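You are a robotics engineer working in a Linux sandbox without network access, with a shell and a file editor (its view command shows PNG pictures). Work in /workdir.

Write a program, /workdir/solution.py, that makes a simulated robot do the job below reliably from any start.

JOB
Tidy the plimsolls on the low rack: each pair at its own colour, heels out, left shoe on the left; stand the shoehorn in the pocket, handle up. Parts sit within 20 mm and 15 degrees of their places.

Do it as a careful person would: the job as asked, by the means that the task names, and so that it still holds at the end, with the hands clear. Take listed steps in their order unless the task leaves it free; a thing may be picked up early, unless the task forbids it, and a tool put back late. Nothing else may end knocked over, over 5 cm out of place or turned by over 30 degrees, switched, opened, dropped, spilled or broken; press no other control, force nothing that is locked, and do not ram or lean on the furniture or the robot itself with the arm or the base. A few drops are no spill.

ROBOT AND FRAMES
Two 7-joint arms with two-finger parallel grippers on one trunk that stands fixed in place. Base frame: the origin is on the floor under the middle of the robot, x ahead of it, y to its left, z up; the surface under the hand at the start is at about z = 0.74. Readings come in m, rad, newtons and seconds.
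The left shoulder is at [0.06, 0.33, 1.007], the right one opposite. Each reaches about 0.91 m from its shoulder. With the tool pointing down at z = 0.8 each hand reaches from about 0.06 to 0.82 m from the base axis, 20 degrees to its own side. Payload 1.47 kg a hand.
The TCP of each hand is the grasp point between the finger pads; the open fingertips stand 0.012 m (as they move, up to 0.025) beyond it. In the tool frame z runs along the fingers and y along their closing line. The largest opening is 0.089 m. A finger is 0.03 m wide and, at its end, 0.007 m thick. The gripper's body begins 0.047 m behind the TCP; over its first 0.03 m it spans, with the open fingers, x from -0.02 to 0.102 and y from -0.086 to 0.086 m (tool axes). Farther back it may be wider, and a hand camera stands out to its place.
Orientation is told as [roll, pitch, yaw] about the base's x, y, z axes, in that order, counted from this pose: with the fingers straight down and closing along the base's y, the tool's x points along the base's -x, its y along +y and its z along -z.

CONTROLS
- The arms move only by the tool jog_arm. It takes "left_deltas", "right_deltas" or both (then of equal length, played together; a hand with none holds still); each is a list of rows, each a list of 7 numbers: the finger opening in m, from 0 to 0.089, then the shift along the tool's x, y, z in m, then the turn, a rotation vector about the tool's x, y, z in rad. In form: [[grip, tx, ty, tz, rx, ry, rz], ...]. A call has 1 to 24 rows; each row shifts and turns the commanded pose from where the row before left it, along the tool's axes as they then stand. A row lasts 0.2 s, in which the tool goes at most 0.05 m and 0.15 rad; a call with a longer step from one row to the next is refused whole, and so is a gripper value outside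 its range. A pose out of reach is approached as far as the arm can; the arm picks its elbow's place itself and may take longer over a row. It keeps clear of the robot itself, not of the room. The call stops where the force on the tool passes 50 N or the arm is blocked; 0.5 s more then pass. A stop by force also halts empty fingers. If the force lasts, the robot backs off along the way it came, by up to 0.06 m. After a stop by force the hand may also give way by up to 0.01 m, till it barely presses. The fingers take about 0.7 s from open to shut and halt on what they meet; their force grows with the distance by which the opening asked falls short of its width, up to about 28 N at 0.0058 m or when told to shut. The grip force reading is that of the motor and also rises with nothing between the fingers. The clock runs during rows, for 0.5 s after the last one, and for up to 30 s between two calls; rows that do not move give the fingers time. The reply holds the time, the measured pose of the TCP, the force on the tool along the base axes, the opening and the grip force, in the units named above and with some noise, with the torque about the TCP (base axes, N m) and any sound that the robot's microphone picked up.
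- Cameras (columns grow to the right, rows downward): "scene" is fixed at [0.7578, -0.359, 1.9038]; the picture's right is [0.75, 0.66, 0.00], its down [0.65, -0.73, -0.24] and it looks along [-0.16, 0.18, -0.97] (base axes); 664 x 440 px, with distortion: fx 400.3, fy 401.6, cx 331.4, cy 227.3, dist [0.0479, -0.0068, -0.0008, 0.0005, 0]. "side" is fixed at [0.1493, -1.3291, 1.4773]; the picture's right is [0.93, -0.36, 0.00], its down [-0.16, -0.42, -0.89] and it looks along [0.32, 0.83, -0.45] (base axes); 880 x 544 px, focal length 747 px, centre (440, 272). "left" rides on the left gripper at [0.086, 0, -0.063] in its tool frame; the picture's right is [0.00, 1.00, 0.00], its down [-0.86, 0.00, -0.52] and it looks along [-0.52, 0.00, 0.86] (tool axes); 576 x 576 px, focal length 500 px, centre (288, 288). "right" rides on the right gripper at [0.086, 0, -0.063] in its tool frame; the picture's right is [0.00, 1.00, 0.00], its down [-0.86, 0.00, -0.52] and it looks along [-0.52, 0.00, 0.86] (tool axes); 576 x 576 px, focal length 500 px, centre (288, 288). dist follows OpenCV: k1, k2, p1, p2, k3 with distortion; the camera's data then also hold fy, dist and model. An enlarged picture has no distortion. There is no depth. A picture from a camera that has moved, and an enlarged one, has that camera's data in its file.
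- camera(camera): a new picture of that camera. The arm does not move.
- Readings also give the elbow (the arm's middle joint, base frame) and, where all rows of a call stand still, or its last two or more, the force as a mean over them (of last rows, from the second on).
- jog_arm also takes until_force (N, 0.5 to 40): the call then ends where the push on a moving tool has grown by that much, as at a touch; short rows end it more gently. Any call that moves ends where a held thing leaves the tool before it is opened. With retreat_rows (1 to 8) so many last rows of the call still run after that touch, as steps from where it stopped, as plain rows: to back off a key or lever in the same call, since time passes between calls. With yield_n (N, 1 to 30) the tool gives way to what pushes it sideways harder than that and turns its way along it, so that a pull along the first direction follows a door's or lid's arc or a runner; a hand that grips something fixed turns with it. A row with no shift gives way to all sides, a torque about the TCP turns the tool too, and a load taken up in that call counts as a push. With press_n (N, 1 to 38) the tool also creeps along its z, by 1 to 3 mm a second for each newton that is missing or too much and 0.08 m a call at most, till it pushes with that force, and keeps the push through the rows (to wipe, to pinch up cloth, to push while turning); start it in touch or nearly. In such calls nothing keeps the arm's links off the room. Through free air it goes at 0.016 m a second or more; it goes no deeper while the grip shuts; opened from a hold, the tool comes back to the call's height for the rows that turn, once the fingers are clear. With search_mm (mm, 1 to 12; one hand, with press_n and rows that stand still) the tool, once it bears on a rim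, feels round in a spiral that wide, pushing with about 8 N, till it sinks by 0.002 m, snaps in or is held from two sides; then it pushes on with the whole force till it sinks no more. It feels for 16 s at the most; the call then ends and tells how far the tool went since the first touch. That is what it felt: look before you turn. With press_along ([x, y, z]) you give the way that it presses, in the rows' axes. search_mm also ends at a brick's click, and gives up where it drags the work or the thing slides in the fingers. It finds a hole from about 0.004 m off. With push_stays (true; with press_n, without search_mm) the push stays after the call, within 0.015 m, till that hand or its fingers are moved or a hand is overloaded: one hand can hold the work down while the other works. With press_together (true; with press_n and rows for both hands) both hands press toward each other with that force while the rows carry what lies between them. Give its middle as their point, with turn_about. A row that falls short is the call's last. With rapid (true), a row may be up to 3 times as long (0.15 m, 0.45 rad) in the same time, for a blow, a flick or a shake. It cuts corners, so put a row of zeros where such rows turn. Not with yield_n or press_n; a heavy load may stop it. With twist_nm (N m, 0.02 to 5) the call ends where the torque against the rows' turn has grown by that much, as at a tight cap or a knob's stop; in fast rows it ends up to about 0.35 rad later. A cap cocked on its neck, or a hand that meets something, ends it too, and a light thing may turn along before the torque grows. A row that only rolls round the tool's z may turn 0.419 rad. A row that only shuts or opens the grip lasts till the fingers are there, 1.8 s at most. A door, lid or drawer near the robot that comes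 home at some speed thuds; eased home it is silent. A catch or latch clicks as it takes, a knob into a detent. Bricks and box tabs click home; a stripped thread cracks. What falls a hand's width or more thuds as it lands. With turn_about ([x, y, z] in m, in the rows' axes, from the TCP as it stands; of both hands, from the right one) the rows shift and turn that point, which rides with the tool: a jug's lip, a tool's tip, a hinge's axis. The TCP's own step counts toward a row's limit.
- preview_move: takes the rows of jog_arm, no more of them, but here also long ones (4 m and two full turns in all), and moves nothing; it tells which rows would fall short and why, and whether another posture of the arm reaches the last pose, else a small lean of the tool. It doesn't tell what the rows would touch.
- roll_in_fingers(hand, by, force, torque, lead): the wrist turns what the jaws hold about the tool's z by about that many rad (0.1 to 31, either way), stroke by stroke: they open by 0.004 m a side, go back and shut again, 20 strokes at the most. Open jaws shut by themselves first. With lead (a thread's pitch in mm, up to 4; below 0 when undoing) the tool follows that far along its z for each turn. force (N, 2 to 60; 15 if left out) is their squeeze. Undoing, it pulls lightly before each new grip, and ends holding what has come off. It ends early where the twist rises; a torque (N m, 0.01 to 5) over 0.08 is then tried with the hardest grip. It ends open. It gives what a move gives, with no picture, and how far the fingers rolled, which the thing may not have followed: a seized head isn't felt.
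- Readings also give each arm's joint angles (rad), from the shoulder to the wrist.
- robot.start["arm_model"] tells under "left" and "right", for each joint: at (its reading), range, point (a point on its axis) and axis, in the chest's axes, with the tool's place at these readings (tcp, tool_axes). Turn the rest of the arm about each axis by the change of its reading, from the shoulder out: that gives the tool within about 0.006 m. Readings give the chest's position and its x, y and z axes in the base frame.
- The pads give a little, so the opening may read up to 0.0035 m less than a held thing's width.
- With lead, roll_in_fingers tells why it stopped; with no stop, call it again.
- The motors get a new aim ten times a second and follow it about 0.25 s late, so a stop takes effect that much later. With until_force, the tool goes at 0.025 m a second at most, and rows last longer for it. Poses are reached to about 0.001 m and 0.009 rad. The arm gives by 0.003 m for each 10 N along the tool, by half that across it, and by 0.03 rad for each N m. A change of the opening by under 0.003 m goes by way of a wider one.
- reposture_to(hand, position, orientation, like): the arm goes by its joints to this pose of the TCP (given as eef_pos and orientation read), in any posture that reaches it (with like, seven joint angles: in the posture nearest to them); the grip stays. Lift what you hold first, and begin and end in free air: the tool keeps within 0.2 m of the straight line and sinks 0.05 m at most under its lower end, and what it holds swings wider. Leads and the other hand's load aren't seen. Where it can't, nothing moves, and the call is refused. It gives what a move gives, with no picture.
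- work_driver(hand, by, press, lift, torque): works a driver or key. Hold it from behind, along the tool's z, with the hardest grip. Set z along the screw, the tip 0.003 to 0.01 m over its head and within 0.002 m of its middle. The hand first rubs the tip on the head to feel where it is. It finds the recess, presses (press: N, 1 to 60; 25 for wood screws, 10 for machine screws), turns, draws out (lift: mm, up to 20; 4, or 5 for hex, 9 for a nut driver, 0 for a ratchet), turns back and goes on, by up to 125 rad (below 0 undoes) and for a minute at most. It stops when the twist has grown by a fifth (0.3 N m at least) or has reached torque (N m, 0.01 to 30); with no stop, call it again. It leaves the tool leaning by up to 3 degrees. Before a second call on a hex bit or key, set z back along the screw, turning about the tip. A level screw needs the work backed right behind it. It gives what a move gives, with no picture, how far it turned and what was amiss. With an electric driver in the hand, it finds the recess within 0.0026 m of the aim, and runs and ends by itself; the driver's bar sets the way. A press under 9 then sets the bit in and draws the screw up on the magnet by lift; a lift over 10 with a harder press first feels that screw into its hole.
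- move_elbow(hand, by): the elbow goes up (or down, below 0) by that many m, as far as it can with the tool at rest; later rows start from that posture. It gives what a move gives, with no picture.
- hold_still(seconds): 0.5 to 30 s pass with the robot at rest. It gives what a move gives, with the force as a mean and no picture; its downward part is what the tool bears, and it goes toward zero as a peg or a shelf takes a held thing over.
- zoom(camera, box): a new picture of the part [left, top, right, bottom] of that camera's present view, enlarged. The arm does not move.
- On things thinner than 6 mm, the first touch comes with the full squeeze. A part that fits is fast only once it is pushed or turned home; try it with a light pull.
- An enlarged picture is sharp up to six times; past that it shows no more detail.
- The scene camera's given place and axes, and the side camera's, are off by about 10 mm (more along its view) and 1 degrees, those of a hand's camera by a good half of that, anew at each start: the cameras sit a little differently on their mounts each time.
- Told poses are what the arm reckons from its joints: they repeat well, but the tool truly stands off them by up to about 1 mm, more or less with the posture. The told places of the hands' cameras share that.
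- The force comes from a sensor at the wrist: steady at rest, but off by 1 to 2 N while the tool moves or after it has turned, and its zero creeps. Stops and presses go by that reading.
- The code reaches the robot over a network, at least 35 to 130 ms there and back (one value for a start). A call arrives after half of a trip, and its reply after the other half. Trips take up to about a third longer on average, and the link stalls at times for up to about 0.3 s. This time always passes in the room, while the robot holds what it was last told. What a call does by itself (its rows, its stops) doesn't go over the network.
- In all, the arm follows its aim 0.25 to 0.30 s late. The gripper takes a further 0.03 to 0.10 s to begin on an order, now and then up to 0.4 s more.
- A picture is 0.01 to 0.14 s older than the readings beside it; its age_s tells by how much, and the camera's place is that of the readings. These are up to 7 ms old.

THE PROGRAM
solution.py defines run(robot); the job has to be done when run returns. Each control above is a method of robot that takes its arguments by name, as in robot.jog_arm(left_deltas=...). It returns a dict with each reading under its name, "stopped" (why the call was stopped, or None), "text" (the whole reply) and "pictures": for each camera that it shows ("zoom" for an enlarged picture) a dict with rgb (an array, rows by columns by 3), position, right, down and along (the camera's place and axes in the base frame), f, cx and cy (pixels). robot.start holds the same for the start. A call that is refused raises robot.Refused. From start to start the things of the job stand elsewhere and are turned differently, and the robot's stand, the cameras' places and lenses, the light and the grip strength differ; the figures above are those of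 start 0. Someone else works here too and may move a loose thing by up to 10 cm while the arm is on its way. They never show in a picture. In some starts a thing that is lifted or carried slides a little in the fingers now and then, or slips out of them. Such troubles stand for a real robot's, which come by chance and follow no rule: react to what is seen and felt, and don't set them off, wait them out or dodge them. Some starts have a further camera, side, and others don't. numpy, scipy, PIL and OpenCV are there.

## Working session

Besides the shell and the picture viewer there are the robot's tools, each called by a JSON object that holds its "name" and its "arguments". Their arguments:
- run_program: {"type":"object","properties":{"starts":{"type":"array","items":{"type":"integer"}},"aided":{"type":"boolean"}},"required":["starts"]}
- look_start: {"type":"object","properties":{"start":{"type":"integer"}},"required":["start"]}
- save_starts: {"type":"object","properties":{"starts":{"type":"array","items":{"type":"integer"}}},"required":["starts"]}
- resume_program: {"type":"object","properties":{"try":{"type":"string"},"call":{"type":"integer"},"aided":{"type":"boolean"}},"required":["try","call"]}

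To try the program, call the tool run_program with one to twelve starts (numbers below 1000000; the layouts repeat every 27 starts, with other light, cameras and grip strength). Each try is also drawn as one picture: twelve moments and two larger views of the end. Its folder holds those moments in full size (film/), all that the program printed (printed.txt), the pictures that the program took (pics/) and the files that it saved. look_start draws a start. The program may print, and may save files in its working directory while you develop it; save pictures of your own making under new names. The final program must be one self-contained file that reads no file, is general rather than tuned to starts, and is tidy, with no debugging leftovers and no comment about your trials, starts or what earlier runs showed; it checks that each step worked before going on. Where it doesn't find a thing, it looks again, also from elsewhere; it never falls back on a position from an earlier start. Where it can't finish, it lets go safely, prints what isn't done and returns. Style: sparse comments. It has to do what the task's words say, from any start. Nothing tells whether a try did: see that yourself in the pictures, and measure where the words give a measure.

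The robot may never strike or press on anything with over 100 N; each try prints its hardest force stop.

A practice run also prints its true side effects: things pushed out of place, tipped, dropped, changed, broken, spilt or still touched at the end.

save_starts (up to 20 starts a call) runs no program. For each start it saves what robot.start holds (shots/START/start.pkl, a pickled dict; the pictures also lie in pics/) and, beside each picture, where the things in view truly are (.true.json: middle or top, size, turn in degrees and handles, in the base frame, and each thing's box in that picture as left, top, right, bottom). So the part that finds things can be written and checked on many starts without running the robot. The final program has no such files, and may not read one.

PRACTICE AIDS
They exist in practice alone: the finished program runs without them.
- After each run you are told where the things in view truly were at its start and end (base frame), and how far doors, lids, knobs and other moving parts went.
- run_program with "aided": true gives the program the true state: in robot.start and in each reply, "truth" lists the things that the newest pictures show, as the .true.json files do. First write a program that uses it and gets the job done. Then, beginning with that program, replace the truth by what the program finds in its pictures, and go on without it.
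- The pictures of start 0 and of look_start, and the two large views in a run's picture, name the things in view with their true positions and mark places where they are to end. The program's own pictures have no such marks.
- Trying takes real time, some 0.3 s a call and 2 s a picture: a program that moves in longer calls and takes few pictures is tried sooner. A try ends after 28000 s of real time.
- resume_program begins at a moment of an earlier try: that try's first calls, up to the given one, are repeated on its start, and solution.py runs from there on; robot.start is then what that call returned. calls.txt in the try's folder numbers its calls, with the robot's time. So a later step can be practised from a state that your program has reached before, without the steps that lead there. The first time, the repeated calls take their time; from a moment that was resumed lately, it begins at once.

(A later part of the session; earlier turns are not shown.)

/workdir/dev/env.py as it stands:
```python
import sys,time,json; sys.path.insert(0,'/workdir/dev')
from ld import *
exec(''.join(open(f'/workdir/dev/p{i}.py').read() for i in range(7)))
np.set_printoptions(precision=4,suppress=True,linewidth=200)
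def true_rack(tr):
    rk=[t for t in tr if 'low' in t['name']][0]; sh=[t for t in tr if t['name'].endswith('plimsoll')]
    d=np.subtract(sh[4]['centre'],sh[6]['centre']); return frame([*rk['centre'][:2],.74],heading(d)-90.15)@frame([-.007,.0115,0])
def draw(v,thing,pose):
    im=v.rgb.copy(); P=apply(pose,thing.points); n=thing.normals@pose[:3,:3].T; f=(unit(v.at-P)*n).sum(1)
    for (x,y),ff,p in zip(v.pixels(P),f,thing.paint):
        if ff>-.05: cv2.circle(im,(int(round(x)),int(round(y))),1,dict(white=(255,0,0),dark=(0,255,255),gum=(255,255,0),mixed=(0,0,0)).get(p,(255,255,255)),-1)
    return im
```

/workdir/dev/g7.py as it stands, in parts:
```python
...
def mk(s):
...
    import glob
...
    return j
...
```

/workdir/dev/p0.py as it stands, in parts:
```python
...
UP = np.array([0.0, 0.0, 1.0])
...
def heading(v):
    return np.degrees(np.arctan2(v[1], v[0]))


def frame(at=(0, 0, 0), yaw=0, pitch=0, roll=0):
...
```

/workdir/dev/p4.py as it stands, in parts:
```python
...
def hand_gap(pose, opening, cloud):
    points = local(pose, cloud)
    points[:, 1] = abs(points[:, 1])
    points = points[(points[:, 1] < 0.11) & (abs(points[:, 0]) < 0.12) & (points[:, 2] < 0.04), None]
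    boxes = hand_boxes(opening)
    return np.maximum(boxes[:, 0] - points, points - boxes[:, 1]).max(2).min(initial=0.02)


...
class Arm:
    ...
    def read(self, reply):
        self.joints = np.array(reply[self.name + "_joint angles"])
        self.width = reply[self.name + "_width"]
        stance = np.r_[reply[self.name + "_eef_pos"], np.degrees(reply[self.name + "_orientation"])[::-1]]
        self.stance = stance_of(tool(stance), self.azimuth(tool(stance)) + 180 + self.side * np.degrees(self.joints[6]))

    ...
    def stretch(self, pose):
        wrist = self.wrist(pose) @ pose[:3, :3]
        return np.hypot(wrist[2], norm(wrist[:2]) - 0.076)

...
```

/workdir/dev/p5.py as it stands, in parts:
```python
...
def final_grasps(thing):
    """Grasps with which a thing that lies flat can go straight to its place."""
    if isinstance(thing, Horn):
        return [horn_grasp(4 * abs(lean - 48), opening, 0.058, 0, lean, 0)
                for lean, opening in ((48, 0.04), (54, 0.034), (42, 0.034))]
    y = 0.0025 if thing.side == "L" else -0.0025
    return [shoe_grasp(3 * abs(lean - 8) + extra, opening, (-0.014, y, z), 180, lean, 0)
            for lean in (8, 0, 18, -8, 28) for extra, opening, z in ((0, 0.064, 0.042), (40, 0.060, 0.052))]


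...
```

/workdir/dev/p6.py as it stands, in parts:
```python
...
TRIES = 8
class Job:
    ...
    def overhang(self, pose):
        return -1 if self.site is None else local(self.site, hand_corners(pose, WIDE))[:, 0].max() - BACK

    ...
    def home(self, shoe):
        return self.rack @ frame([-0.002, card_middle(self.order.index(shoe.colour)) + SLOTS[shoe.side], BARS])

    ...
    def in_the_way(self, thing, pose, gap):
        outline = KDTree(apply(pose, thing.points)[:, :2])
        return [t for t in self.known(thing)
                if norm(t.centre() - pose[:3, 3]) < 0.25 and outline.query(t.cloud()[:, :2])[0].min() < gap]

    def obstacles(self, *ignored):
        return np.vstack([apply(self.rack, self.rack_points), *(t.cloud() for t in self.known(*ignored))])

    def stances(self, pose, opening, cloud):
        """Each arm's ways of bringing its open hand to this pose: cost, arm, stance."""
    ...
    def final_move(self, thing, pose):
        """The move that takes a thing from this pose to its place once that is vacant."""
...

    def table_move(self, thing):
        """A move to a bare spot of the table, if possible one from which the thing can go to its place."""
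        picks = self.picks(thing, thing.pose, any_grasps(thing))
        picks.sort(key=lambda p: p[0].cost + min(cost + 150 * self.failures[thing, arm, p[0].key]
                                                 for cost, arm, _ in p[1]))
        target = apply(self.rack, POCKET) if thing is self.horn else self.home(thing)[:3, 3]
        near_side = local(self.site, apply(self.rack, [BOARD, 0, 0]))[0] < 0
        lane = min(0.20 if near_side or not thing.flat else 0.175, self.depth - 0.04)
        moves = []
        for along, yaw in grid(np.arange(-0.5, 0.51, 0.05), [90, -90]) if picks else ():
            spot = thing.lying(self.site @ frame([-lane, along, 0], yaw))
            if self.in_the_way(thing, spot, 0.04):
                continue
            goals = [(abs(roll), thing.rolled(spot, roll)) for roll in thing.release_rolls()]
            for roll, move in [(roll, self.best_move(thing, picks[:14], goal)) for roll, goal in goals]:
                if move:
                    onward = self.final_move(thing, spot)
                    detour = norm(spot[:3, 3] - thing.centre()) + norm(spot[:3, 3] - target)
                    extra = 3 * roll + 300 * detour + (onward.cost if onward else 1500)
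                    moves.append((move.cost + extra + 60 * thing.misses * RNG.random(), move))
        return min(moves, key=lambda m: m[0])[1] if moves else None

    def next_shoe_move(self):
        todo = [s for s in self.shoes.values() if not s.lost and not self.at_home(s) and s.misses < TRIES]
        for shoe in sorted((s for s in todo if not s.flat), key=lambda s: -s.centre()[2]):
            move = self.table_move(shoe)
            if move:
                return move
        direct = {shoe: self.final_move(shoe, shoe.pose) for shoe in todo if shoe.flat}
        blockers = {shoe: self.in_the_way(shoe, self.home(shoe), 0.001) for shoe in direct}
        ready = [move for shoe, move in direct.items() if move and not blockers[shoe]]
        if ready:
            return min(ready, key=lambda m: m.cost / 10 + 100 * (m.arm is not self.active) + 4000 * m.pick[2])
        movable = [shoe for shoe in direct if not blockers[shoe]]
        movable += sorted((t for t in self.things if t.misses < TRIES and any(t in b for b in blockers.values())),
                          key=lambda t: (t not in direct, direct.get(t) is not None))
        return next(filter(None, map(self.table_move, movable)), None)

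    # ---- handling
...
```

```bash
            points = apply(self.rack @ frame([*self.pocket[:2], POCKET_FLOOR], 0, pitch, roll), handle)
            shades = np.min([sample(v.maps["purple"], v.pixels(points)[None], 0)[0] for v in views], 0) / 255
            best = np.maximum(best, [shades[:4].mean(), shades.min()])
        self.horn_stands = best[0] > 0.6 and best[1] < 0.5
        self.horn.lost = not self.horn_stands

    # ---- the steps

    def sort_shoes(self):
        for _ in range(70):
            for thing in self.things:
                if thing.lost and thing.misses < TRIES:
                    self.find(thing)
            move = self.next_shoe_move()
            if not move:
                return
            self.perform(move)

    def inspect(self):
        """Look along the whole rack; tells whether every shoe is in its place."""
        views = []
        for along in self.active.side * CARD_PITCH * np.array([2.25, 0.75, -0.75, -2.25]):
            spot = apply(self.site, [0, along, 0.08])
            views.append(self.look_at(self.arm_near(spot), spot, 180, 28, 0.31))
        cards = read_cards(views, self.order)
        if cards and not within(cards[0], self.rack, 0.005, 0.6):
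            self.set_rack(cards[0])
        confirmed = [shoe for view in views for shoe in self.observe(view)]
        for shoe in self.shoes.values():
            if shoe not in confirmed and shoe.misses < TRIES:
                shoe.lost = True
                self.find(shoe)
        return all(map(self.at_home, self.shoes.values()))

    def stand_horn(self):
        horn = self.horn
        if self.pocket is None:
            self.locate_pocket()
        if self.horn_stands:
            self.check_horn()
        for _ in range(2 * TRIES):
            if self.horn_stands or horn.misses >= TRIES or not self.find(horn):
                return
            move = horn.flat and self.final_move(horn, horn.pose) or self.table_move(horn)
            if not move:
                return
            self.perform(move)

    def work(self):
        self.survey()
        for _ in range(4):
            self.sort_shoes()
            if self.inspect():
                break
        self.stand_horn()

    def finish(self):
        for arm in self.arms:
            if arm.held:
                self.lower_and_release(arm, shifted(arm.stance, -0.065 * UP), WIDE)
            self.park(arm)
        undone = [shoe.name for shoe in self.shoes.values() if not self.at_home(shoe)]
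        undone += [self.horn.name] * (not self.horn_stands)
        print("Not in place: " + ", ".join(undone) if undone else "All plimsolls and the shoehorn are in place.")


def run(robot):
    job = Job(robot)
    try:
        job.work()
    except (Stuck, robot.Refused) as problem:
        print("Stopped:", problem)
    job.finish()
EOF
python - <<'EOF'
import re
s=open('dev/p0.py').read()
s=s.replace("from scipy.spatial.transform","from scipy.spatial import KDTree\nfrom scipy.spatial.transform")
s=s.replace('''    pose = np.eye(4)
    pose[:3, :3] = Rotation.from_euler("ZYX", [yaw, pitch, roll], degrees=True).as_matrix()
    pose[:3, 3] = at
    return pose
''','''    angles = np.radians([yaw, pitch, roll])
    (cy, cp, cr), (sy, sp, sr) = np.cos(angles), np.sin(angles)
    return np.array([[cy * cp, cy * sp * sr - sy * cr, cy * sp * cr + sy * sr, at[0]],
                     [sy * cp, sy * sp * sr + cy * cr, sy * sp * cr - cy * sr, at[1]],
                     [-sp, cp * sr, cp * cr, at[2]],
                     [0, 0, 0, 1]])
''')
open('dev/p0.py','w').write(s)
s=open('dev/p2.py').read()
s=s.replace('''        self.pose = None
        self.lost = True
''','''        self.pose = None
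        self.grip = None  # its pose in the tool's frame while it is held
        self.lost, self.flat = True, False
''')
s=s.replace('''        return apply(self.pose, self.middle)

''','''        return apply(self.pose, self.middle)

    def found(self, pose, flat):
        self.pose, self.flat, self.lost = pose, flat, False

    def rolled(self, pose, roll):
        """That pose rolled about the thing's length, with its lowest point as low as before."""
        turned = pose @ frame(self.middle, roll=roll) @ frame(-self.middle)
        return frame(UP * (apply(pose, self.points)[:, 2].min() - apply(turned, self.points)[:, 2].min())) @ turned

''',1)
s=s.replace('''    def pose_from(self''','''    def lying(self, spot):
        return spot

    def matched(self, pose):
        self.found(pose, flat=False)

    def release_rolls(self):
        """An overturned shoe is righted in steps; from a small roll it falls on its sole."""
        if tilt(self.pose[:, 2]) < 45:
            return [0]
        return [0, 40, -40] if tilt(self.pose[:, 2]) < 135 else [40, -40, 130, -130]

    def pose_from(self''')
s=s.replace('''np.full(angle.shape, "purple"))
''','''np.full(angle.shape, "purple"))

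    def lying(self, spot):
        return spot @ frame([0, 0, 0.007], pitch=-2)

    def matched(self, pose):
        at, yaw, pitch = pose[:3, 3], heading(pose[:, 0]), tilt(pose[:, 0]) - 90
        flat = at[2] < TABLE + 0.014 and abs(pitch + 2) < 8
        self.found(self.lying(frame([at[0], at[1], TABLE], yaw)) if flat else frame(at, yaw, pitch), flat)

    def release_rolls(self):
        return [0]
''')
s=s.replace('''    def climb(self''','''    def scores(self, poses, rim=0.0025):
        poses = np.array(poses)
        return self.likeness(poses[:, :3, :3], poses[:, :3] @ np.r_[self.thing.middle, 1], rim=rim)

    def score(self, pose):
        return self.scores([pose])[0]

    def climb(self''')
open('dev/p2.py','w').write(s)
EOF
cat > dev/dbg.py <<'EOF'


# ================= practice-only tracing
import time as _time, traceback as _tb
np.set_printoptions(precision=3, suppress=True, linewidth=220)
_F = open("trace.txt", "w"); _T0 = _time.time(); _S = dict(t=0, n=0, truth=None); _EV = []
def _log(*a): print("%5.0f #%d" % (_S["t"], _S["n"]), *a, file=_F, flush=True)
def _ev(*a): _log("!!", *a); _EV.append("#%d " % _S["n"] + " ".join(map(str, a)))
def _p(P): return "None" if P is None else "%s y%.0f t%.0f" % (P[:3, 3].round(3), heading(P[:, 0]), tilt(P[:, 2]))
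def _true(thing):
    c = [t for t in _S["truth"] or [] if t["name"] == ("shoehorn" if thing.colour == "purple" else thing.colour + " plimsoll")]
    if not c or thing.pose is None: return str([(t["centre"], t["yaw"], t["tilt"]) for t in c])
    t = min(c, key=lambda t: norm(t["centre"] - thing.centre()))
    return "true %s y%s t%s d%s" % (t["centre"], t["yaw"], t["tilt"], ((thing.centre() - t["centre"]) * 1000).round())
class _R:
    def __init__(s, r): s.r = r; s.start = r.start; s.Refused = r.Refused
    def __getattr__(s, n):
        def f(**k):
            _S["n"] += 1
            try: r = getattr(s.r, n)(**k)
            except s.Refused as e: _ev("REFUSED", n, str(e)[:150]); raise
            _S["t"] = r.get("time", _S["t"])
            if n == "camera": _S["truth"] = r.get("truth"); return r
            x = {a: b for a, b in r.items() if "short" in a or "reach" in a}
            if n == "preview_move":
                if any("fall short" in a for a in x): _ev("preview", str(list(x.values()))[:110]); _log(r["text"][:600])
                return r
            h = k.get("hand") or ("left" if "left_deltas" in k else "right")
            if x: _ev("short", str(list(x.values()))[:110])
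            _log("   ", n[:4], h[0], len(k.get(h + "_deltas", [])), np.array(r[h + "_eef_pos"]), np.degrees(r[h + "_orientation"])[::-1].round(), "j", np.round(r[h + "_joint angles"], 1), "w", r[h + "_width"], "F", r[h + "_force"], (r["stopped"] or "")[:90])
            if r["stopped"] and "as was asked" not in r["stopped"]: _ev("STOP", r["stopped"][:90])
            return r
        return f
def _wrap(cls, name, after=None, before=None):
    f = getattr(cls, name)
    def g(self, *a, **k):
        if before: before(self, *a)
        r = f(self, *a, **k)
        if after: after(self, r, *a)
        return r
    setattr(cls, name, g)
_N = Counter()
def _mv(j, m):
    _N["moves"] += 1
    _log("MOVE", m.thing.name, m.arm.name, np.array(m.grasp.key), "cost %.0f" % m.cost, _p(np.linalg.inv(j.site) @ m.thing.pose), "->", _p(np.linalg.inv(j.site) @ m.goal), "real %.0f" % (_time.time() - _T0))
_wrap(Job, "perform", before=_mv)
_wrap(Arm, "straighten", before=lambda a: _N.update(["straighten"]))
_wrap(Job, "survey", after=lambda j, r: _log("SURVEY", _p(j.rack), j.order, "depth", j.depth, [(a.mount * 1000).round(1) for a in j.arms], "lost", [t.name for t in j.things if t.lost]))
_wrap(Job, "find", after=lambda j, r, t, *a: (_log if t is j.horn and r and t.flat else _ev)("find", t.name, r, "flat" if t.flat else "askew", _p(None if t.pose is None else np.linalg.inv(j.site) @ t.pose), _true(t)[-22:]))
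_wrap(Matcher, "search", after=lambda m, r, n: _log("  search", m.thing.name, n, _p(r[0]), round(r[1], 2)))
_wrap(Matcher, "score", after=lambda m, r, n: _log("  score", m.thing.name, round(r, 2)))
_wrap(Job, "confirm", after=lambda j, r, t, v: (_log if r else _ev)("  confirm", t.name, r, _true(t), "misfit %.3f" % j.sightings(v).get(t, (0, 9))[1]))
_wrap(Job, "pick_up", after=lambda j, r, m: r or _ev("pick failed", m.thing.name))
_wrap(Job, "set_down", after=lambda j, r, m: (_log if r and (m.thing is j.horn or not m.thing.lost and within(m.goal, m.thing.pose, .007, 5)) else _ev)("  set", m.thing.name, r, "lost" * int(m.thing.lost), _p(np.linalg.inv(m.goal) @ m.thing.pose), _true(m.thing)[-22:]))
def _sl(j, r, s, a):
    P = s.pose; s.pose = tool(a.stance) @ s.grip; (_ev if abs(r) > .005 or r == 0 else _log)("  slide", s.name, round(r * 1000, 1), _true(s)[-28:]); s.pose = P
_wrap(Job, "slide_of", after=_sl)
def _rg(j, r, a):
    h = j.horn; P = h.pose; h.pose = tool(a.stance) @ h.grip; d = np.linalg.inv(_S["grip"]) @ h.grip
    (_log if within(d, np.eye(4), .001, .5) else _ev)("  regauge", _p(d), _true(h)); h.pose = P
_wrap(Job, "regauge", before=lambda j, a: _S.update(grip=j.horn.grip), after=_rg)
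_wrap(Job, "blade_in_pocket", after=lambda j, r, v: (_log if r else _ev)("  blade in", r))
_wrap(Job, "check_horn", after=lambda j, r: (_log if j.horn_stands else _ev)("  horn stands", j.horn_stands, _true(j.horn)))
_wrap(Job, "locate_pocket", after=lambda j, r: _log("  pocket", j.pocket * 1000))
_wrap(Job, "inspect", after=lambda j, r: (_log if r else _ev)("INSPECT", r))
_run = run
def run(robot):
    try: _run(_R(robot))
    except Exception: print(_tb.format_exc()[-900:]); _log(_tb.format_exc())
    print(dict(_N), "real %.0f" % (_time.time() - _T0), "events", len(_EV))
EOF
cat > dev/build.sh <<'EOF'
#!/bin/bash
cd /workdir; cat dev/p[0-6].py > solution.py; for x in "$@"; do cat dev/$x.py >> solution.py; done; python -c "import ast;ast.parse(open('solution.py').read())"; wc -l solution.py
EOF
chmod +x dev/build.sh; dev/build.sh dbg; sed -i 's/for i in range(4)/for i in range(7)/' dev/env.py
cat > dev/g7.py <<'EOF'
# planner dry run on the true layouts
from env import *
class Rb: pass
def mk(s):
    r=Rb(); r.start=pickle.load(open(f'/workdir/shots/{s}/start.pkl','rb')); tr=json.load(open(f'/workdir/shots/{s}/pics/000_scene.true.json'))['things']
    j=Job(r); j.set_rack(true_rack(tr)); j.order=list(COLOURS); j.depth=.24
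    for i,t in enumerate([t for t in tr if t['name'].endswith('plimsoll')]): j.shoes[t['name'].split()[0],'LR'[i%2]].found(frame([*t['centre'][:2],.785],t['yaw']),True)
    import glob
    h=[t for f in glob.glob(f'/workdir/shots/{s}/pics/*true.json') for t in json.load(open(f))['things'] if t['name']=='shoehorn']
    if h: j.horn.matched(frame(h[0]['centre'],h[0]['yaw']))
    return j
if __name__=='__main__':
  for s in map(int,sys.argv[1:]):
    j=mk(s); t0=time.time(); out=[]; cs=[]
    for n in range(40):
        m=j.next_shoe_move()
        if not m: break
        m.thing.pose=m.goal; j.active=m.arm; out.append(m.arm.name[0]+('_' if m.goal[2,3]<.76 else '')); cs.append(m.cost)
    print(s,n,all(map(j.at_home,j.shoes.values())),''.join(out),round(max(cs)),round(time.time()-t0),end=' horn ')
    h=j.horn
    if h.pose is None: print(); continue
    print(local(j.site,h.pose[:3,3])[:2].round(3),round(heading(h.pose[:,0])),end=' ')
    for n in range(4):
        m=j.final_move(h,h.pose)
        if m: print('final',m.arm.name,m.grasp.key,round(m.cost)); break
        m=j.table_move(h)
        if not m: print('NONE'); break
        h.pose=m.goal; print('relay',m.arm.name,m.grasp.key,round(m.cost),local(j.site,h.pose[:3,3])[:2].round(2),round(heading(h.pose[:,0])),end=' ')
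EOF
python dev/g7.py $(seq 0 13) > /tmp/o1 2>&1 & python dev/g7.py $(seq 14 26) > /tmp/o2 2>&1; wait; cat /tmp/o1 /tmp/o2
```

```text
1432 solution.py
0 16 True r_rrrrlll_lll_llr_rr 326 13 horn [-0.193 -0.299] -70 relay right (0.032, 0, 0, 0) 77 [-0.17 -0.3 ] -89 final right (0.058, 0, 48, 0) 133
1 16 True r_rrrrlll_lll_llr_rr 393 12 horn [-0.203 -0.235] -90 final right (0.058, 0, 48, 0) 133
2 16 True r_rrrrlll_lll_llr_rr 325 12 horn [-0.241 -0.211] -91 final right (0.058, 0, 48, 0) 117
3 16 True r_rrrllll_lll_llr_rr 476 11 horn [-0.183 -0.259] -99 final right (0.058, 0, 48, 0) 138
4 16 True r_rrrllll_lll_llr_rr 387 13 horn [-0.17  -0.339] -98 final right (0.058, 0, 48, 0) 124
5 16 True r_rrrllll_lll_llr_rr 335 13 horn [-0.197 -0.405] -80 final right (0.058, 0, 48, 0) 132
6 16 True r_rrrllll_lll_llr_rr 325 12 horn [-0.159 -0.248] -75 relay right (0.032, 0, -25, 0) 126 [-0.17 -0.3 ] -90 final right (0.058, 0, 48, 0) 115
7 16 True r_rrrrlll_lll_llr_rr 326 12 horn [-0.15  -0.242] -101 final right (0.058, 0, 48, 0) 121
8 16 True r_rrrllll_lll_llr_rr 327 11 horn [-0.195 -0.276] -86 final right (0.058, 0, 48, 0) 117
9 16 True r_rrrrlll_lll_llr_rr 466 10 horn [-0.169 -0.199] -78 relay right (0.032, 0, 0, 0) 93 [-0.18 -0.2 ] -93 final right (0.058, 0, 48, 0) 135
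10 20 True r_l_rl_l_lll_lllr_rll_lll_ll 497 17 horn [-0.193 -0.415] -80 final right (0.058, 0, 48, 0) 205
11 17 True r_l_rrrllll_lll_llr_rr 492 11 horn [-0.171 -0.395] -119 final right (0.058, 0, 48, 0) 134
12 17 True r_l_rrrllll_lll_llr_rr 502 13 horn [-0.157 -0.417] -80 relay right (0.032, 0, -25, 0) 132 [-0.18 -0.45] -90 final right (0.058, 0, 48, 0) 136
13 16 True r_lrlllll_lll_llr_rl 491 12 horn [-0.156 -0.314] -100 final right (0.058, 0, 48, 0) 120
14 16 True r_rrrrlll_lll_llr_rr 323 10 horn [-0.197 -0.211] -98 final right (0.058, 0, 48, 0) 116
15 16 True r_rrrllll_lll_llr_rr 336 11 horn [-0.21  -0.317] -83 final right (0.058, 0, 48, 0) 123
16 16 True r_rrrrlll_lll_llr_rr 319 11 horn [-0.19  -0.166] -79 final right (0.058, 0, 48, 0) 132
17 17 True r_l_lrrllll_lll_llr_rr 484 13 horn [-0.213 -0.351] -95 final right (0.058, 0, 48, 0) 125
18 16 True r_rrrllll_lll_llr_rr 436 12 horn [-0.147 -0.308] -92 relay right (0.032, 0, 0, 0) 91 [-0.18 -0.35] -92 final right (0.058, 0, 48, 0) 126
19 16 True r_rrrrlll_lll_llr_rr 542 12 horn [-0.201 -0.253] -105 final right (0.058, 0, 48, 0) 145
20 16 True r_rrrllll_lll_llr_rr 341 12 horn [-0.199 -0.173] -96 final right (0.058, 0, 48, 0) 124
21 16 True r_rrrrlll_lll_llr_rr 329 12 horn [-0.145 -0.315] -88 relay right (0.032, 0, 0, 0) 68 [-0.18 -0.35] -90 final right (0.058, 0, 48, 0) 124
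22 39 False r_l_l_l_l_l_l_l_l_l_l_l_l_l_l_l_l_l_l_l_l_l_l_l_l_l_l_l_l_l_l_l_l_l_l_l_l_l_l_l_ 234 74 horn [-0.17  -0.287] -82 final right (0.058, 0, 42, 0) 171
23 17 True r_l_rrrllll_lll_llr_rr 498 12 horn [-0.16  -0.321] -105 final right (0.058, 0, 48, 0) 136
24 39 False r_l_l_l_l_l_l_l_l_l_l_l_l_l_l_l_l_l_l_l_l_l_l_l_l_l_l_l_l_l_l_l_l_l_l_l_l_l_l_l_ 199 78 horn [-0.174 -0.324] -79 relay right (0.032, 0, 0, 0) 88 [-0.18 -0.35] -94 final right (0.058, 0, 48, 0) 132
25 17 True l_llr_lrrrr_rrr_rrl_ll 526 12 horn [-0.204 -0.14 ] -97 relay right (0.032, 0, 0, 0) 159 [-0.2 -0. ] 90 final left (0.058, 0, 48, 0) 130
26 17 True l_llllr_rll_rrr_rrl_ll 500 12 horn [-0.151 -0.436] -92 relay right (0.032, 0, 0, 12) 285 [-0.2  -0.25] 89 final left (0.058, 0, 48, 0) 129
```

```bash
cd /workdir && cat > dev/g8.py <<'EOF'
from g7 import *
for s in (10,22,24,19):
    j=mk(s); print(s,j.rack[:3,3],heading(j.rack[:,0]))
    for sh in j.shoes.values():
        for nm,P in (('start',sh.pose),('home',j.home(sh))):
            cloud=j.obstacles(sh,*j.in_the_way(sh,P,.002))
            o=[(c+g.cost,g.key) for g in final_grasps(sh) for c,a,q in j.stances(P@g.pose,g.opening,cloud)]
            if len(o)<3:
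                print('  ',sh.name,nm,o)
                for g in final_grasps(sh):
                    T=P@g.pose; H=frame(UP*(.95-T[2,3]))@T; print('       ',g.key,'over %.3f gap %.3f'%(j.overhang(T),hand_gap(T,g.opening,cloud)),np.round(min((a.stretch(T),a.stretch(H)) for a in j.arms),3))
EOF
python dev/g8.py
```

```text
10 [0.6685 0.2172 0.74  ] 2.2892400537209454
   pink L plimsoll start [(np.float64(337.624647762838), (-0.014, 0.0025, 0.052, 180, -8, 0))]
        (-0.014, 0.0025, 0.042, 180, 8, 0) over -0.013 gap -0.007 [0.658 0.683]
        (-0.014, 0.0025, 0.052, 180, 8, 0) over -0.013 gap 0.001 [0.659 0.683]
        (-0.014, 0.0025, 0.042, 180, 0, 0) over -0.057 gap -0.006 [0.626 0.651]
        (-0.014, 0.0025, 0.052, 180, 0, 0) over -0.057 gap 0.001 [0.627 0.651]
        (-0.014, 0.0025, 0.042, 180, 18, 0) over 0.039 gap -0.007 [0.699 0.723]
        (-0.014, 0.0025, 0.052, 180, 18, 0) over 0.039 gap -0.000 [0.7   0.723]
        (-0.014, 0.0025, 0.042, 180, -8, 0) over -0.069 gap -0.006 [0.595 0.618]
        (-0.014, 0.0025, 0.052, 180, -8, 0) over -0.069 gap 0.002 [0.596 0.618]
        (-0.014, 0.0025, 0.042, 180, 28, 0) over 0.086 gap -0.007 [0.739 0.761]
        (-0.014, 0.0025, 0.052, 180, 28, 0) over 0.086 gap -0.003 [0.74  0.761]
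22 [0.6739 0.1405 0.74  ] 0.39855985052824394
   pink L plimsoll start [(np.float64(368.93792702449014), (-0.014, 0.0025, 0.052, 180, 0, 0)), (np.float64(288.80974589885125), (-0.014, 0.0025, 0.052, 180, -8, 0))]
        (-0.014, 0.0025, 0.042, 180, 8, 0) over -0.013 gap -0.007 [0.643 0.668]
        (-0.014, 0.0025, 0.052, 180, 8, 0) over -0.013 gap 0.001 [0.644 0.668]
        (-0.014, 0.0025, 0.042, 180, 0, 0) over -0.057 gap -0.006 [0.609 0.635]
        (-0.014, 0.0025, 0.052, 180, 0, 0) over -0.057 gap 0.001 [0.61  0.635]
        (-0.014, 0.0025, 0.042, 180, 18, 0) over 0.039 gap -0.007 [0.685 0.709]
        (-0.014, 0.0025, 0.052, 180, 18, 0) over 0.039 gap -0.000 [0.686 0.709]
        (-0.014, 0.0025, 0.042, 180, -8, 0) over -0.069 gap -0.006 [0.577 0.601]
        (-0.014, 0.0025, 0.052, 180, -8, 0) over -0.069 gap 0.001 [0.578 0.601]
        (-0.014, 0.0025, 0.042, 180, 28, 0) over 0.086 gap -0.007 [0.726 0.748]
        (-0.014, 0.0025, 0.052, 180, 28, 0) over 0.086 gap -0.003 [0.727 0.748]
24 [0.6567 0.1399 0.74  ] -3.566588191771345
   pink L plimsoll start [(np.float64(332.49328199523745), (-0.014, 0.0025, 0.052, 180, -8, 0))]
        (-0.014, 0.0025, 0.042, 180, 8, 0) over -0.014 gap -0.007 [0.654 0.679]
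        (-0.014, 0.0025, 0.052, 180, 8, 0) over -0.014 gap 0.001 [0.656 0.679]
        (-0.014, 0.0025, 0.042, 180, 0, 0) over -0.058 gap -0.006 [0.622 0.647]
        (-0.014, 0.0025, 0.052, 180, 0, 0) over -0.058 gap 0.001 [0.623 0.647]
        (-0.014, 0.0025, 0.042, 180, 18, 0) over 0.038 gap -0.007 [0.696 0.72 ]
        (-0.014, 0.0025, 0.052, 180, 18, 0) over 0.038 gap -0.000 [0.697 0.72 ]
        (-0.014, 0.0025, 0.042, 180, -8, 0) over -0.069 gap -0.006 [0.59  0.614]
        (-0.014, 0.0025, 0.052, 180, -8, 0) over -0.069 gap 0.001 [0.591 0.614]
        (-0.014, 0.0025, 0.042, 180, 28, 0) over 0.085 gap -0.007 [0.736 0.758]
        (-0.014, 0.0025, 0.052, 180, 28, 0) over 0.085 gap -0.003 [0.737 0.758]
19 [ 0.6633 -0.007   0.74  ] 3.6316402045746656
```

```bash
cd /workdir && python - <<'EOF'
s=open('dev/p6.py').read()
s=s.replace('''    def table_move(self, thing):
''','''    def table_move(self, thing, must_lead_on=False):
''')
s=s.replace('''                if move:
                    onward = self.final_move(thing, spot)
''','''                onward = move and self.final_move(thing, spot)
                if onward or move and not must_lead_on:
''')
s=s.replace('''        movable = [shoe for shoe in direct if not blockers[shoe]]
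        movable += sorted((t for t in self.things if t.misses < TRIES and any(t in b for b in blockers.values())),
                          key=lambda t: (t not in direct, direct.get(t) is not None))
        return next(filter(None, map(self.table_move, movable)), None)
''','''        relayed = [shoe for shoe in direct if not blockers[shoe]]
        blocking = sorted((t for t in self.things if t.misses < TRIES and any(t in b for b in blockers.values())),
                          key=lambda t: (t not in direct, direct.get(t) is not None))
        options = [(thing, True) for thing in relayed + blocking[:3]] + [(thing, False) for thing in blocking]
        return next(filter(None, itertools.starmap(self.table_move, options)), None)
''')
open('dev/p6.py','w').write(s)
s=open('dev/p5.py').read()
s=s.replace("(8, 0, 18, -8, 28) for extra","(8, 0, 18, -8, 28, -16)\n            for extra")
open('dev/p5.py','w').write(s)
EOF
python dev/g7.py 10 22 11 > /tmp/o1 2>&1 & python dev/g7.py 24 25 26 > /tmp/o2 2>&1; wait; cat /tmp/o1 /tmp/o2; dev/build.sh dbg
```

```text
10 20 True r_l_rl_l_lll_lllr_rll_lll_ll 497 23 horn [-0.193 -0.415] -80 final right (0.058, 0, 48, 0) 205
22 19 True r_r_llll_rr_rll_lll_llr_rr 483 17 horn [-0.17  -0.287] -82 final right (0.058, 0, 42, 0) 185
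11 16 True r_rrrllll_lll_llr_rr 539 14 horn [-0.171 -0.395] -119 final right (0.058, 0, 48, 0) 134
24 21 True r_l_l_lll_lll_llr_ll_rl_lrr_rr 503 29 horn [-0.174 -0.324] -79 relay right (0.032, 0, 0, 0) 88 [-0.18 -0.35] -94 final right (0.058, 0, 48, 0) 132
25 17 True l_llr_lrrrr_rrr_rrl_ll 526 14 horn [-0.204 -0.14 ] -97 relay right (0.032, 0, 0, 0) 159 [-0.2 -0. ] 90 final left (0.058, 0, 48, 0) 130
26 17 True l_llllr_rll_rrr_rrl_ll 500 13 horn [-0.151 -0.436] -92 relay right (0.032, 0, 0, 12) 285 [-0.2  -0.25] 89 final left (0.058, 0, 48, 0) 129
1434 solution.py
```

{"name": "run_program", "arguments": {"starts": [1,10,26], "aided": true}}

```text
start 1: the program ran to its end; ended at 592 s after 361 calls; force stops 0; side effects: none; picture: runs/009_start1/film.png
truly, at the start (base frame, m): low plimsoll rack middle [0.651, -0.01, 0.806], turned -90.0 degrees; yellow plimsoll middle [0.644, 0.127, 0.819], turned 2.0 degrees; yellow plimsoll middle [0.645, -0.389, 0.819], turned 179.0 degrees; blue plimsoll middle [0.638, 0.221, 0.819], turned 180.0 degrees; blue plimsoll middle [0.64, 0.299, 0.819], turned 178.0 degrees; pink plimsoll middle [0.636, 0.473, 0.819], turned -177.0 degrees; pink plimsoll middle [0.644, -0.123, 0.819], turned -1.0 degrees; green plimsoll middle [0.645, -0.467, 0.819], turned -177.0 degrees; green plimsoll middle [0.643, 0.393, 0.819], turned 2.0 degrees; orange plimsoll middle [0.643, -0.295, 0.819], turned -180.0 degrees; orange plimsoll middle [0.645, -0.217, 0.819], turned 178.0 degrees; white plimsoll middle [0.643, -0.043, 0.818], turned 179.0 degrees; white plimsoll middle [0.645, 0.049, 0.819], turned -2.0 degrees; shoehorn middle [0.443, -0.235, 0.747], turned -90.0 degrees
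truly, at the end (base frame, m): low plimsoll rack middle [0.651, -0.01, 0.806], turned -90.0 degrees; yellow plimsoll middle [0.638, 0.472, 0.819], turned 1.0 degrees; yellow plimsoll middle [0.639, 0.395, 0.819], turned 0.0 degrees; blue plimsoll middle [0.642, 0.3, 0.819], turned 1.0 degrees; blue plimsoll middle [0.643, 0.221, 0.819], turned 0.0 degrees; pink plimsoll middle [0.644, 0.129, 0.819], turned 0.0 degrees; pink plimsoll middle [0.643, 0.048, 0.819], turned -1.0 degrees; green plimsoll middle [0.642, -0.045, 0.819], turned 1.0 degrees; green plimsoll middle [0.644, -0.124, 0.819], turned -1.0 degrees; orange plimsoll middle [0.643, -0.217, 0.819], turned 2.0 degrees; orange plimsoll middle [0.645, -0.295, 0.819], turned 0.0 degrees; white plimsoll middle [0.644, -0.388, 0.818], turned 1.0 degrees; white plimsoll middle [0.646, -0.467, 0.819], turned 0.0 degrees; shoehorn middle [0.646, -0.542, 0.839], turned -84.0 degrees
All plimsolls and the shoehorn are in place.
{'straighten': 3, 'moves': 18} real 805 events 5

start 10: the program ran to its end; ended at 953 s after 539 calls; force stops 0; side effects: none; picture: runs/009_start10/film.png
truly, at the start (base frame, m): low plimsoll rack middle [0.676, 0.206, 0.806], turned -88.0 degrees; yellow plimsoll middle [0.666, 0.342, 0.819], turned 4.0 degrees; yellow plimsoll middle [0.683, -0.174, 0.819], turned -179.0 degrees; blue plimsoll middle [0.656, 0.436, 0.819], turned -178.0 degrees; blue plimsoll middle [0.656, 0.514, 0.819], turned 180.0 degrees; pink plimsoll middle [0.646, 0.688, 0.819], turned -175.0 degrees; pink plimsoll middle [0.674, 0.092, 0.819], turned 1.0 degrees; green plimsoll middle [0.686, -0.251, 0.819], turned -175.0 degrees; green plimsoll middle [0.656, 0.608, 0.819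], turned 4.0 degrees; orange plimsoll middle [0.679, -0.079, 0.819], turned -178.0 degrees; orange plimsoll middle [0.678, -0.002, 0.819], turned -180.0 degrees; white plimsoll middle [0.67, 0.172, 0.818], turned -179.0 degrees; white plimsoll middle [0.669, 0.264, 0.819], turned 0.0 degrees; shoehorn middle [0.492, -0.205, 0.747], turned -80.0 degrees
truly, at the end (base frame, m): low plimsoll rack middle [0.676, 0.206, 0.806], turned -88.0 degrees; yellow plimsoll middle [0.648, 0.687, 0.819], turned 2.0 degrees; yellow plimsoll middle [0.653, 0.606, 0.819], turned 2.0 degrees; blue plimsoll middle [0.654, 0.515, 0.819], turned 3.0 degrees; blue plimsoll middle [0.657, 0.435, 0.819], turned 1.0 degrees; pink plimsoll middle [0.66, 0.342, 0.819], turned 4.0 degrees; pink plimsoll middle [0.666, 0.264, 0.819], turned 1.0 degrees; green plimsoll middle [0.668, 0.172, 0.819], turned 3.0 degrees; green plimsoll middle [0.672, 0.092, 0.819], turned 1.0 degrees; orange plimsoll middle [0.679, -0.079, 0.819], turned -178.0 degrees; orange plimsoll middle [0.678, -0.002, 0.819], turned -180.0 degrees; white plimsoll middle [0.685, -0.171, 0.818], turned 2.0 degrees; white plimsoll middle [0.688, -0.247, 0.819], turned 1.0 degrees; shoehorn middle [0.686, -0.308, 0.877], turned -94.0 degrees
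Not in place: orange L plimsoll, orange R plimsoll
{'straighten': 3, 'moves': 27} real 1272 events 46

start 26: the program ran to its end; ended at 1095 s after 643 calls; force stops 1, the hardest at 50 N; side effects: none; picture: runs/009_start26/film.png
truly, at the start (base frame, m): low plimsoll rack middle [0.59, 0.167, 0.806], turned 89.0 degrees; yellow plimsoll middle [0.593, 0.03, 0.819], turned -179.0 degrees; yellow plimsoll middle [0.605, 0.546, 0.819], turned -2.0 degrees; blue plimsoll middle [0.598, -0.065, 0.819], turned -2.0 degrees; blue plimsoll middle [0.594, -0.142, 0.819], turned -3.0 degrees; pink plimsoll middle [0.593, -0.316, 0.819], turned 1.0 degrees; pink plimsoll middle [0.599, 0.28, 0.819], turned 178.0 degrees; green plimsoll middle [0.607, 0.623, 0.819], turned 1.0 degrees; green plimsoll middle [0.588, -0.236, 0.819], turned -179.0 degrees; orange plimsoll middle [0.604, 0.451, 0.819], turned -1.0 degrees; orange plimsoll middle [0.601, 0.374, 0.819], turned -3.0 degrees; white plimsoll middle [0.598, 0.2, 0.818], turned -2.0 degrees; white plimsoll middle [0.594, 0.108, 0.819], turned 177.0 degrees; shoehorn middle [0.438, -0.278, 0.747], turned -92.0 degrees
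truly, at the end (base frame, m): low plimsoll rack middle [0.591, 0.167, 0.806], turned 89.0 degrees; yellow plimsoll middle [0.4, 0.358, 0.774], turned -90.0 degrees; yellow plimsoll middle [0.396, 0.108, 0.774], turned 88.0 degrees; blue plimsoll middle [0.594, -0.143, 0.819], turned -179.0 degrees; blue plimsoll middle [0.594, -0.065, 0.819], turned 178.0 degrees; pink plimsoll middle [0.594, 0.03, 0.819], turned 180.0 degrees; pink plimsoll middle [0.597, 0.107, 0.819], turned 178.0 degrees; green plimsoll middle [0.6, 0.199, 0.819], turned 180.0 degrees; green plimsoll middle [0.589, -0.236, 0.819], turned -179.0 degrees; orange plimsoll middle [0.602, 0.372, 0.819], turned -180.0 degrees; orange plimsoll middle [0.604, 0.451, 0.819], turned 178.0 degrees; white plimsoll middle [0.606, 0.544, 0.818], turned -180.0 degrees; white plimsoll middle [0.609, 0.622, 0.819], turned 176.0 degrees; shoehorn middle [0.607, 0.711, 0.838], turned -91.0 degrees
Not in place: yellow L plimsoll, yellow R plimsoll, green R plimsoll
{'moves': 33, 'straighten': 1} real 1409 events 58
```

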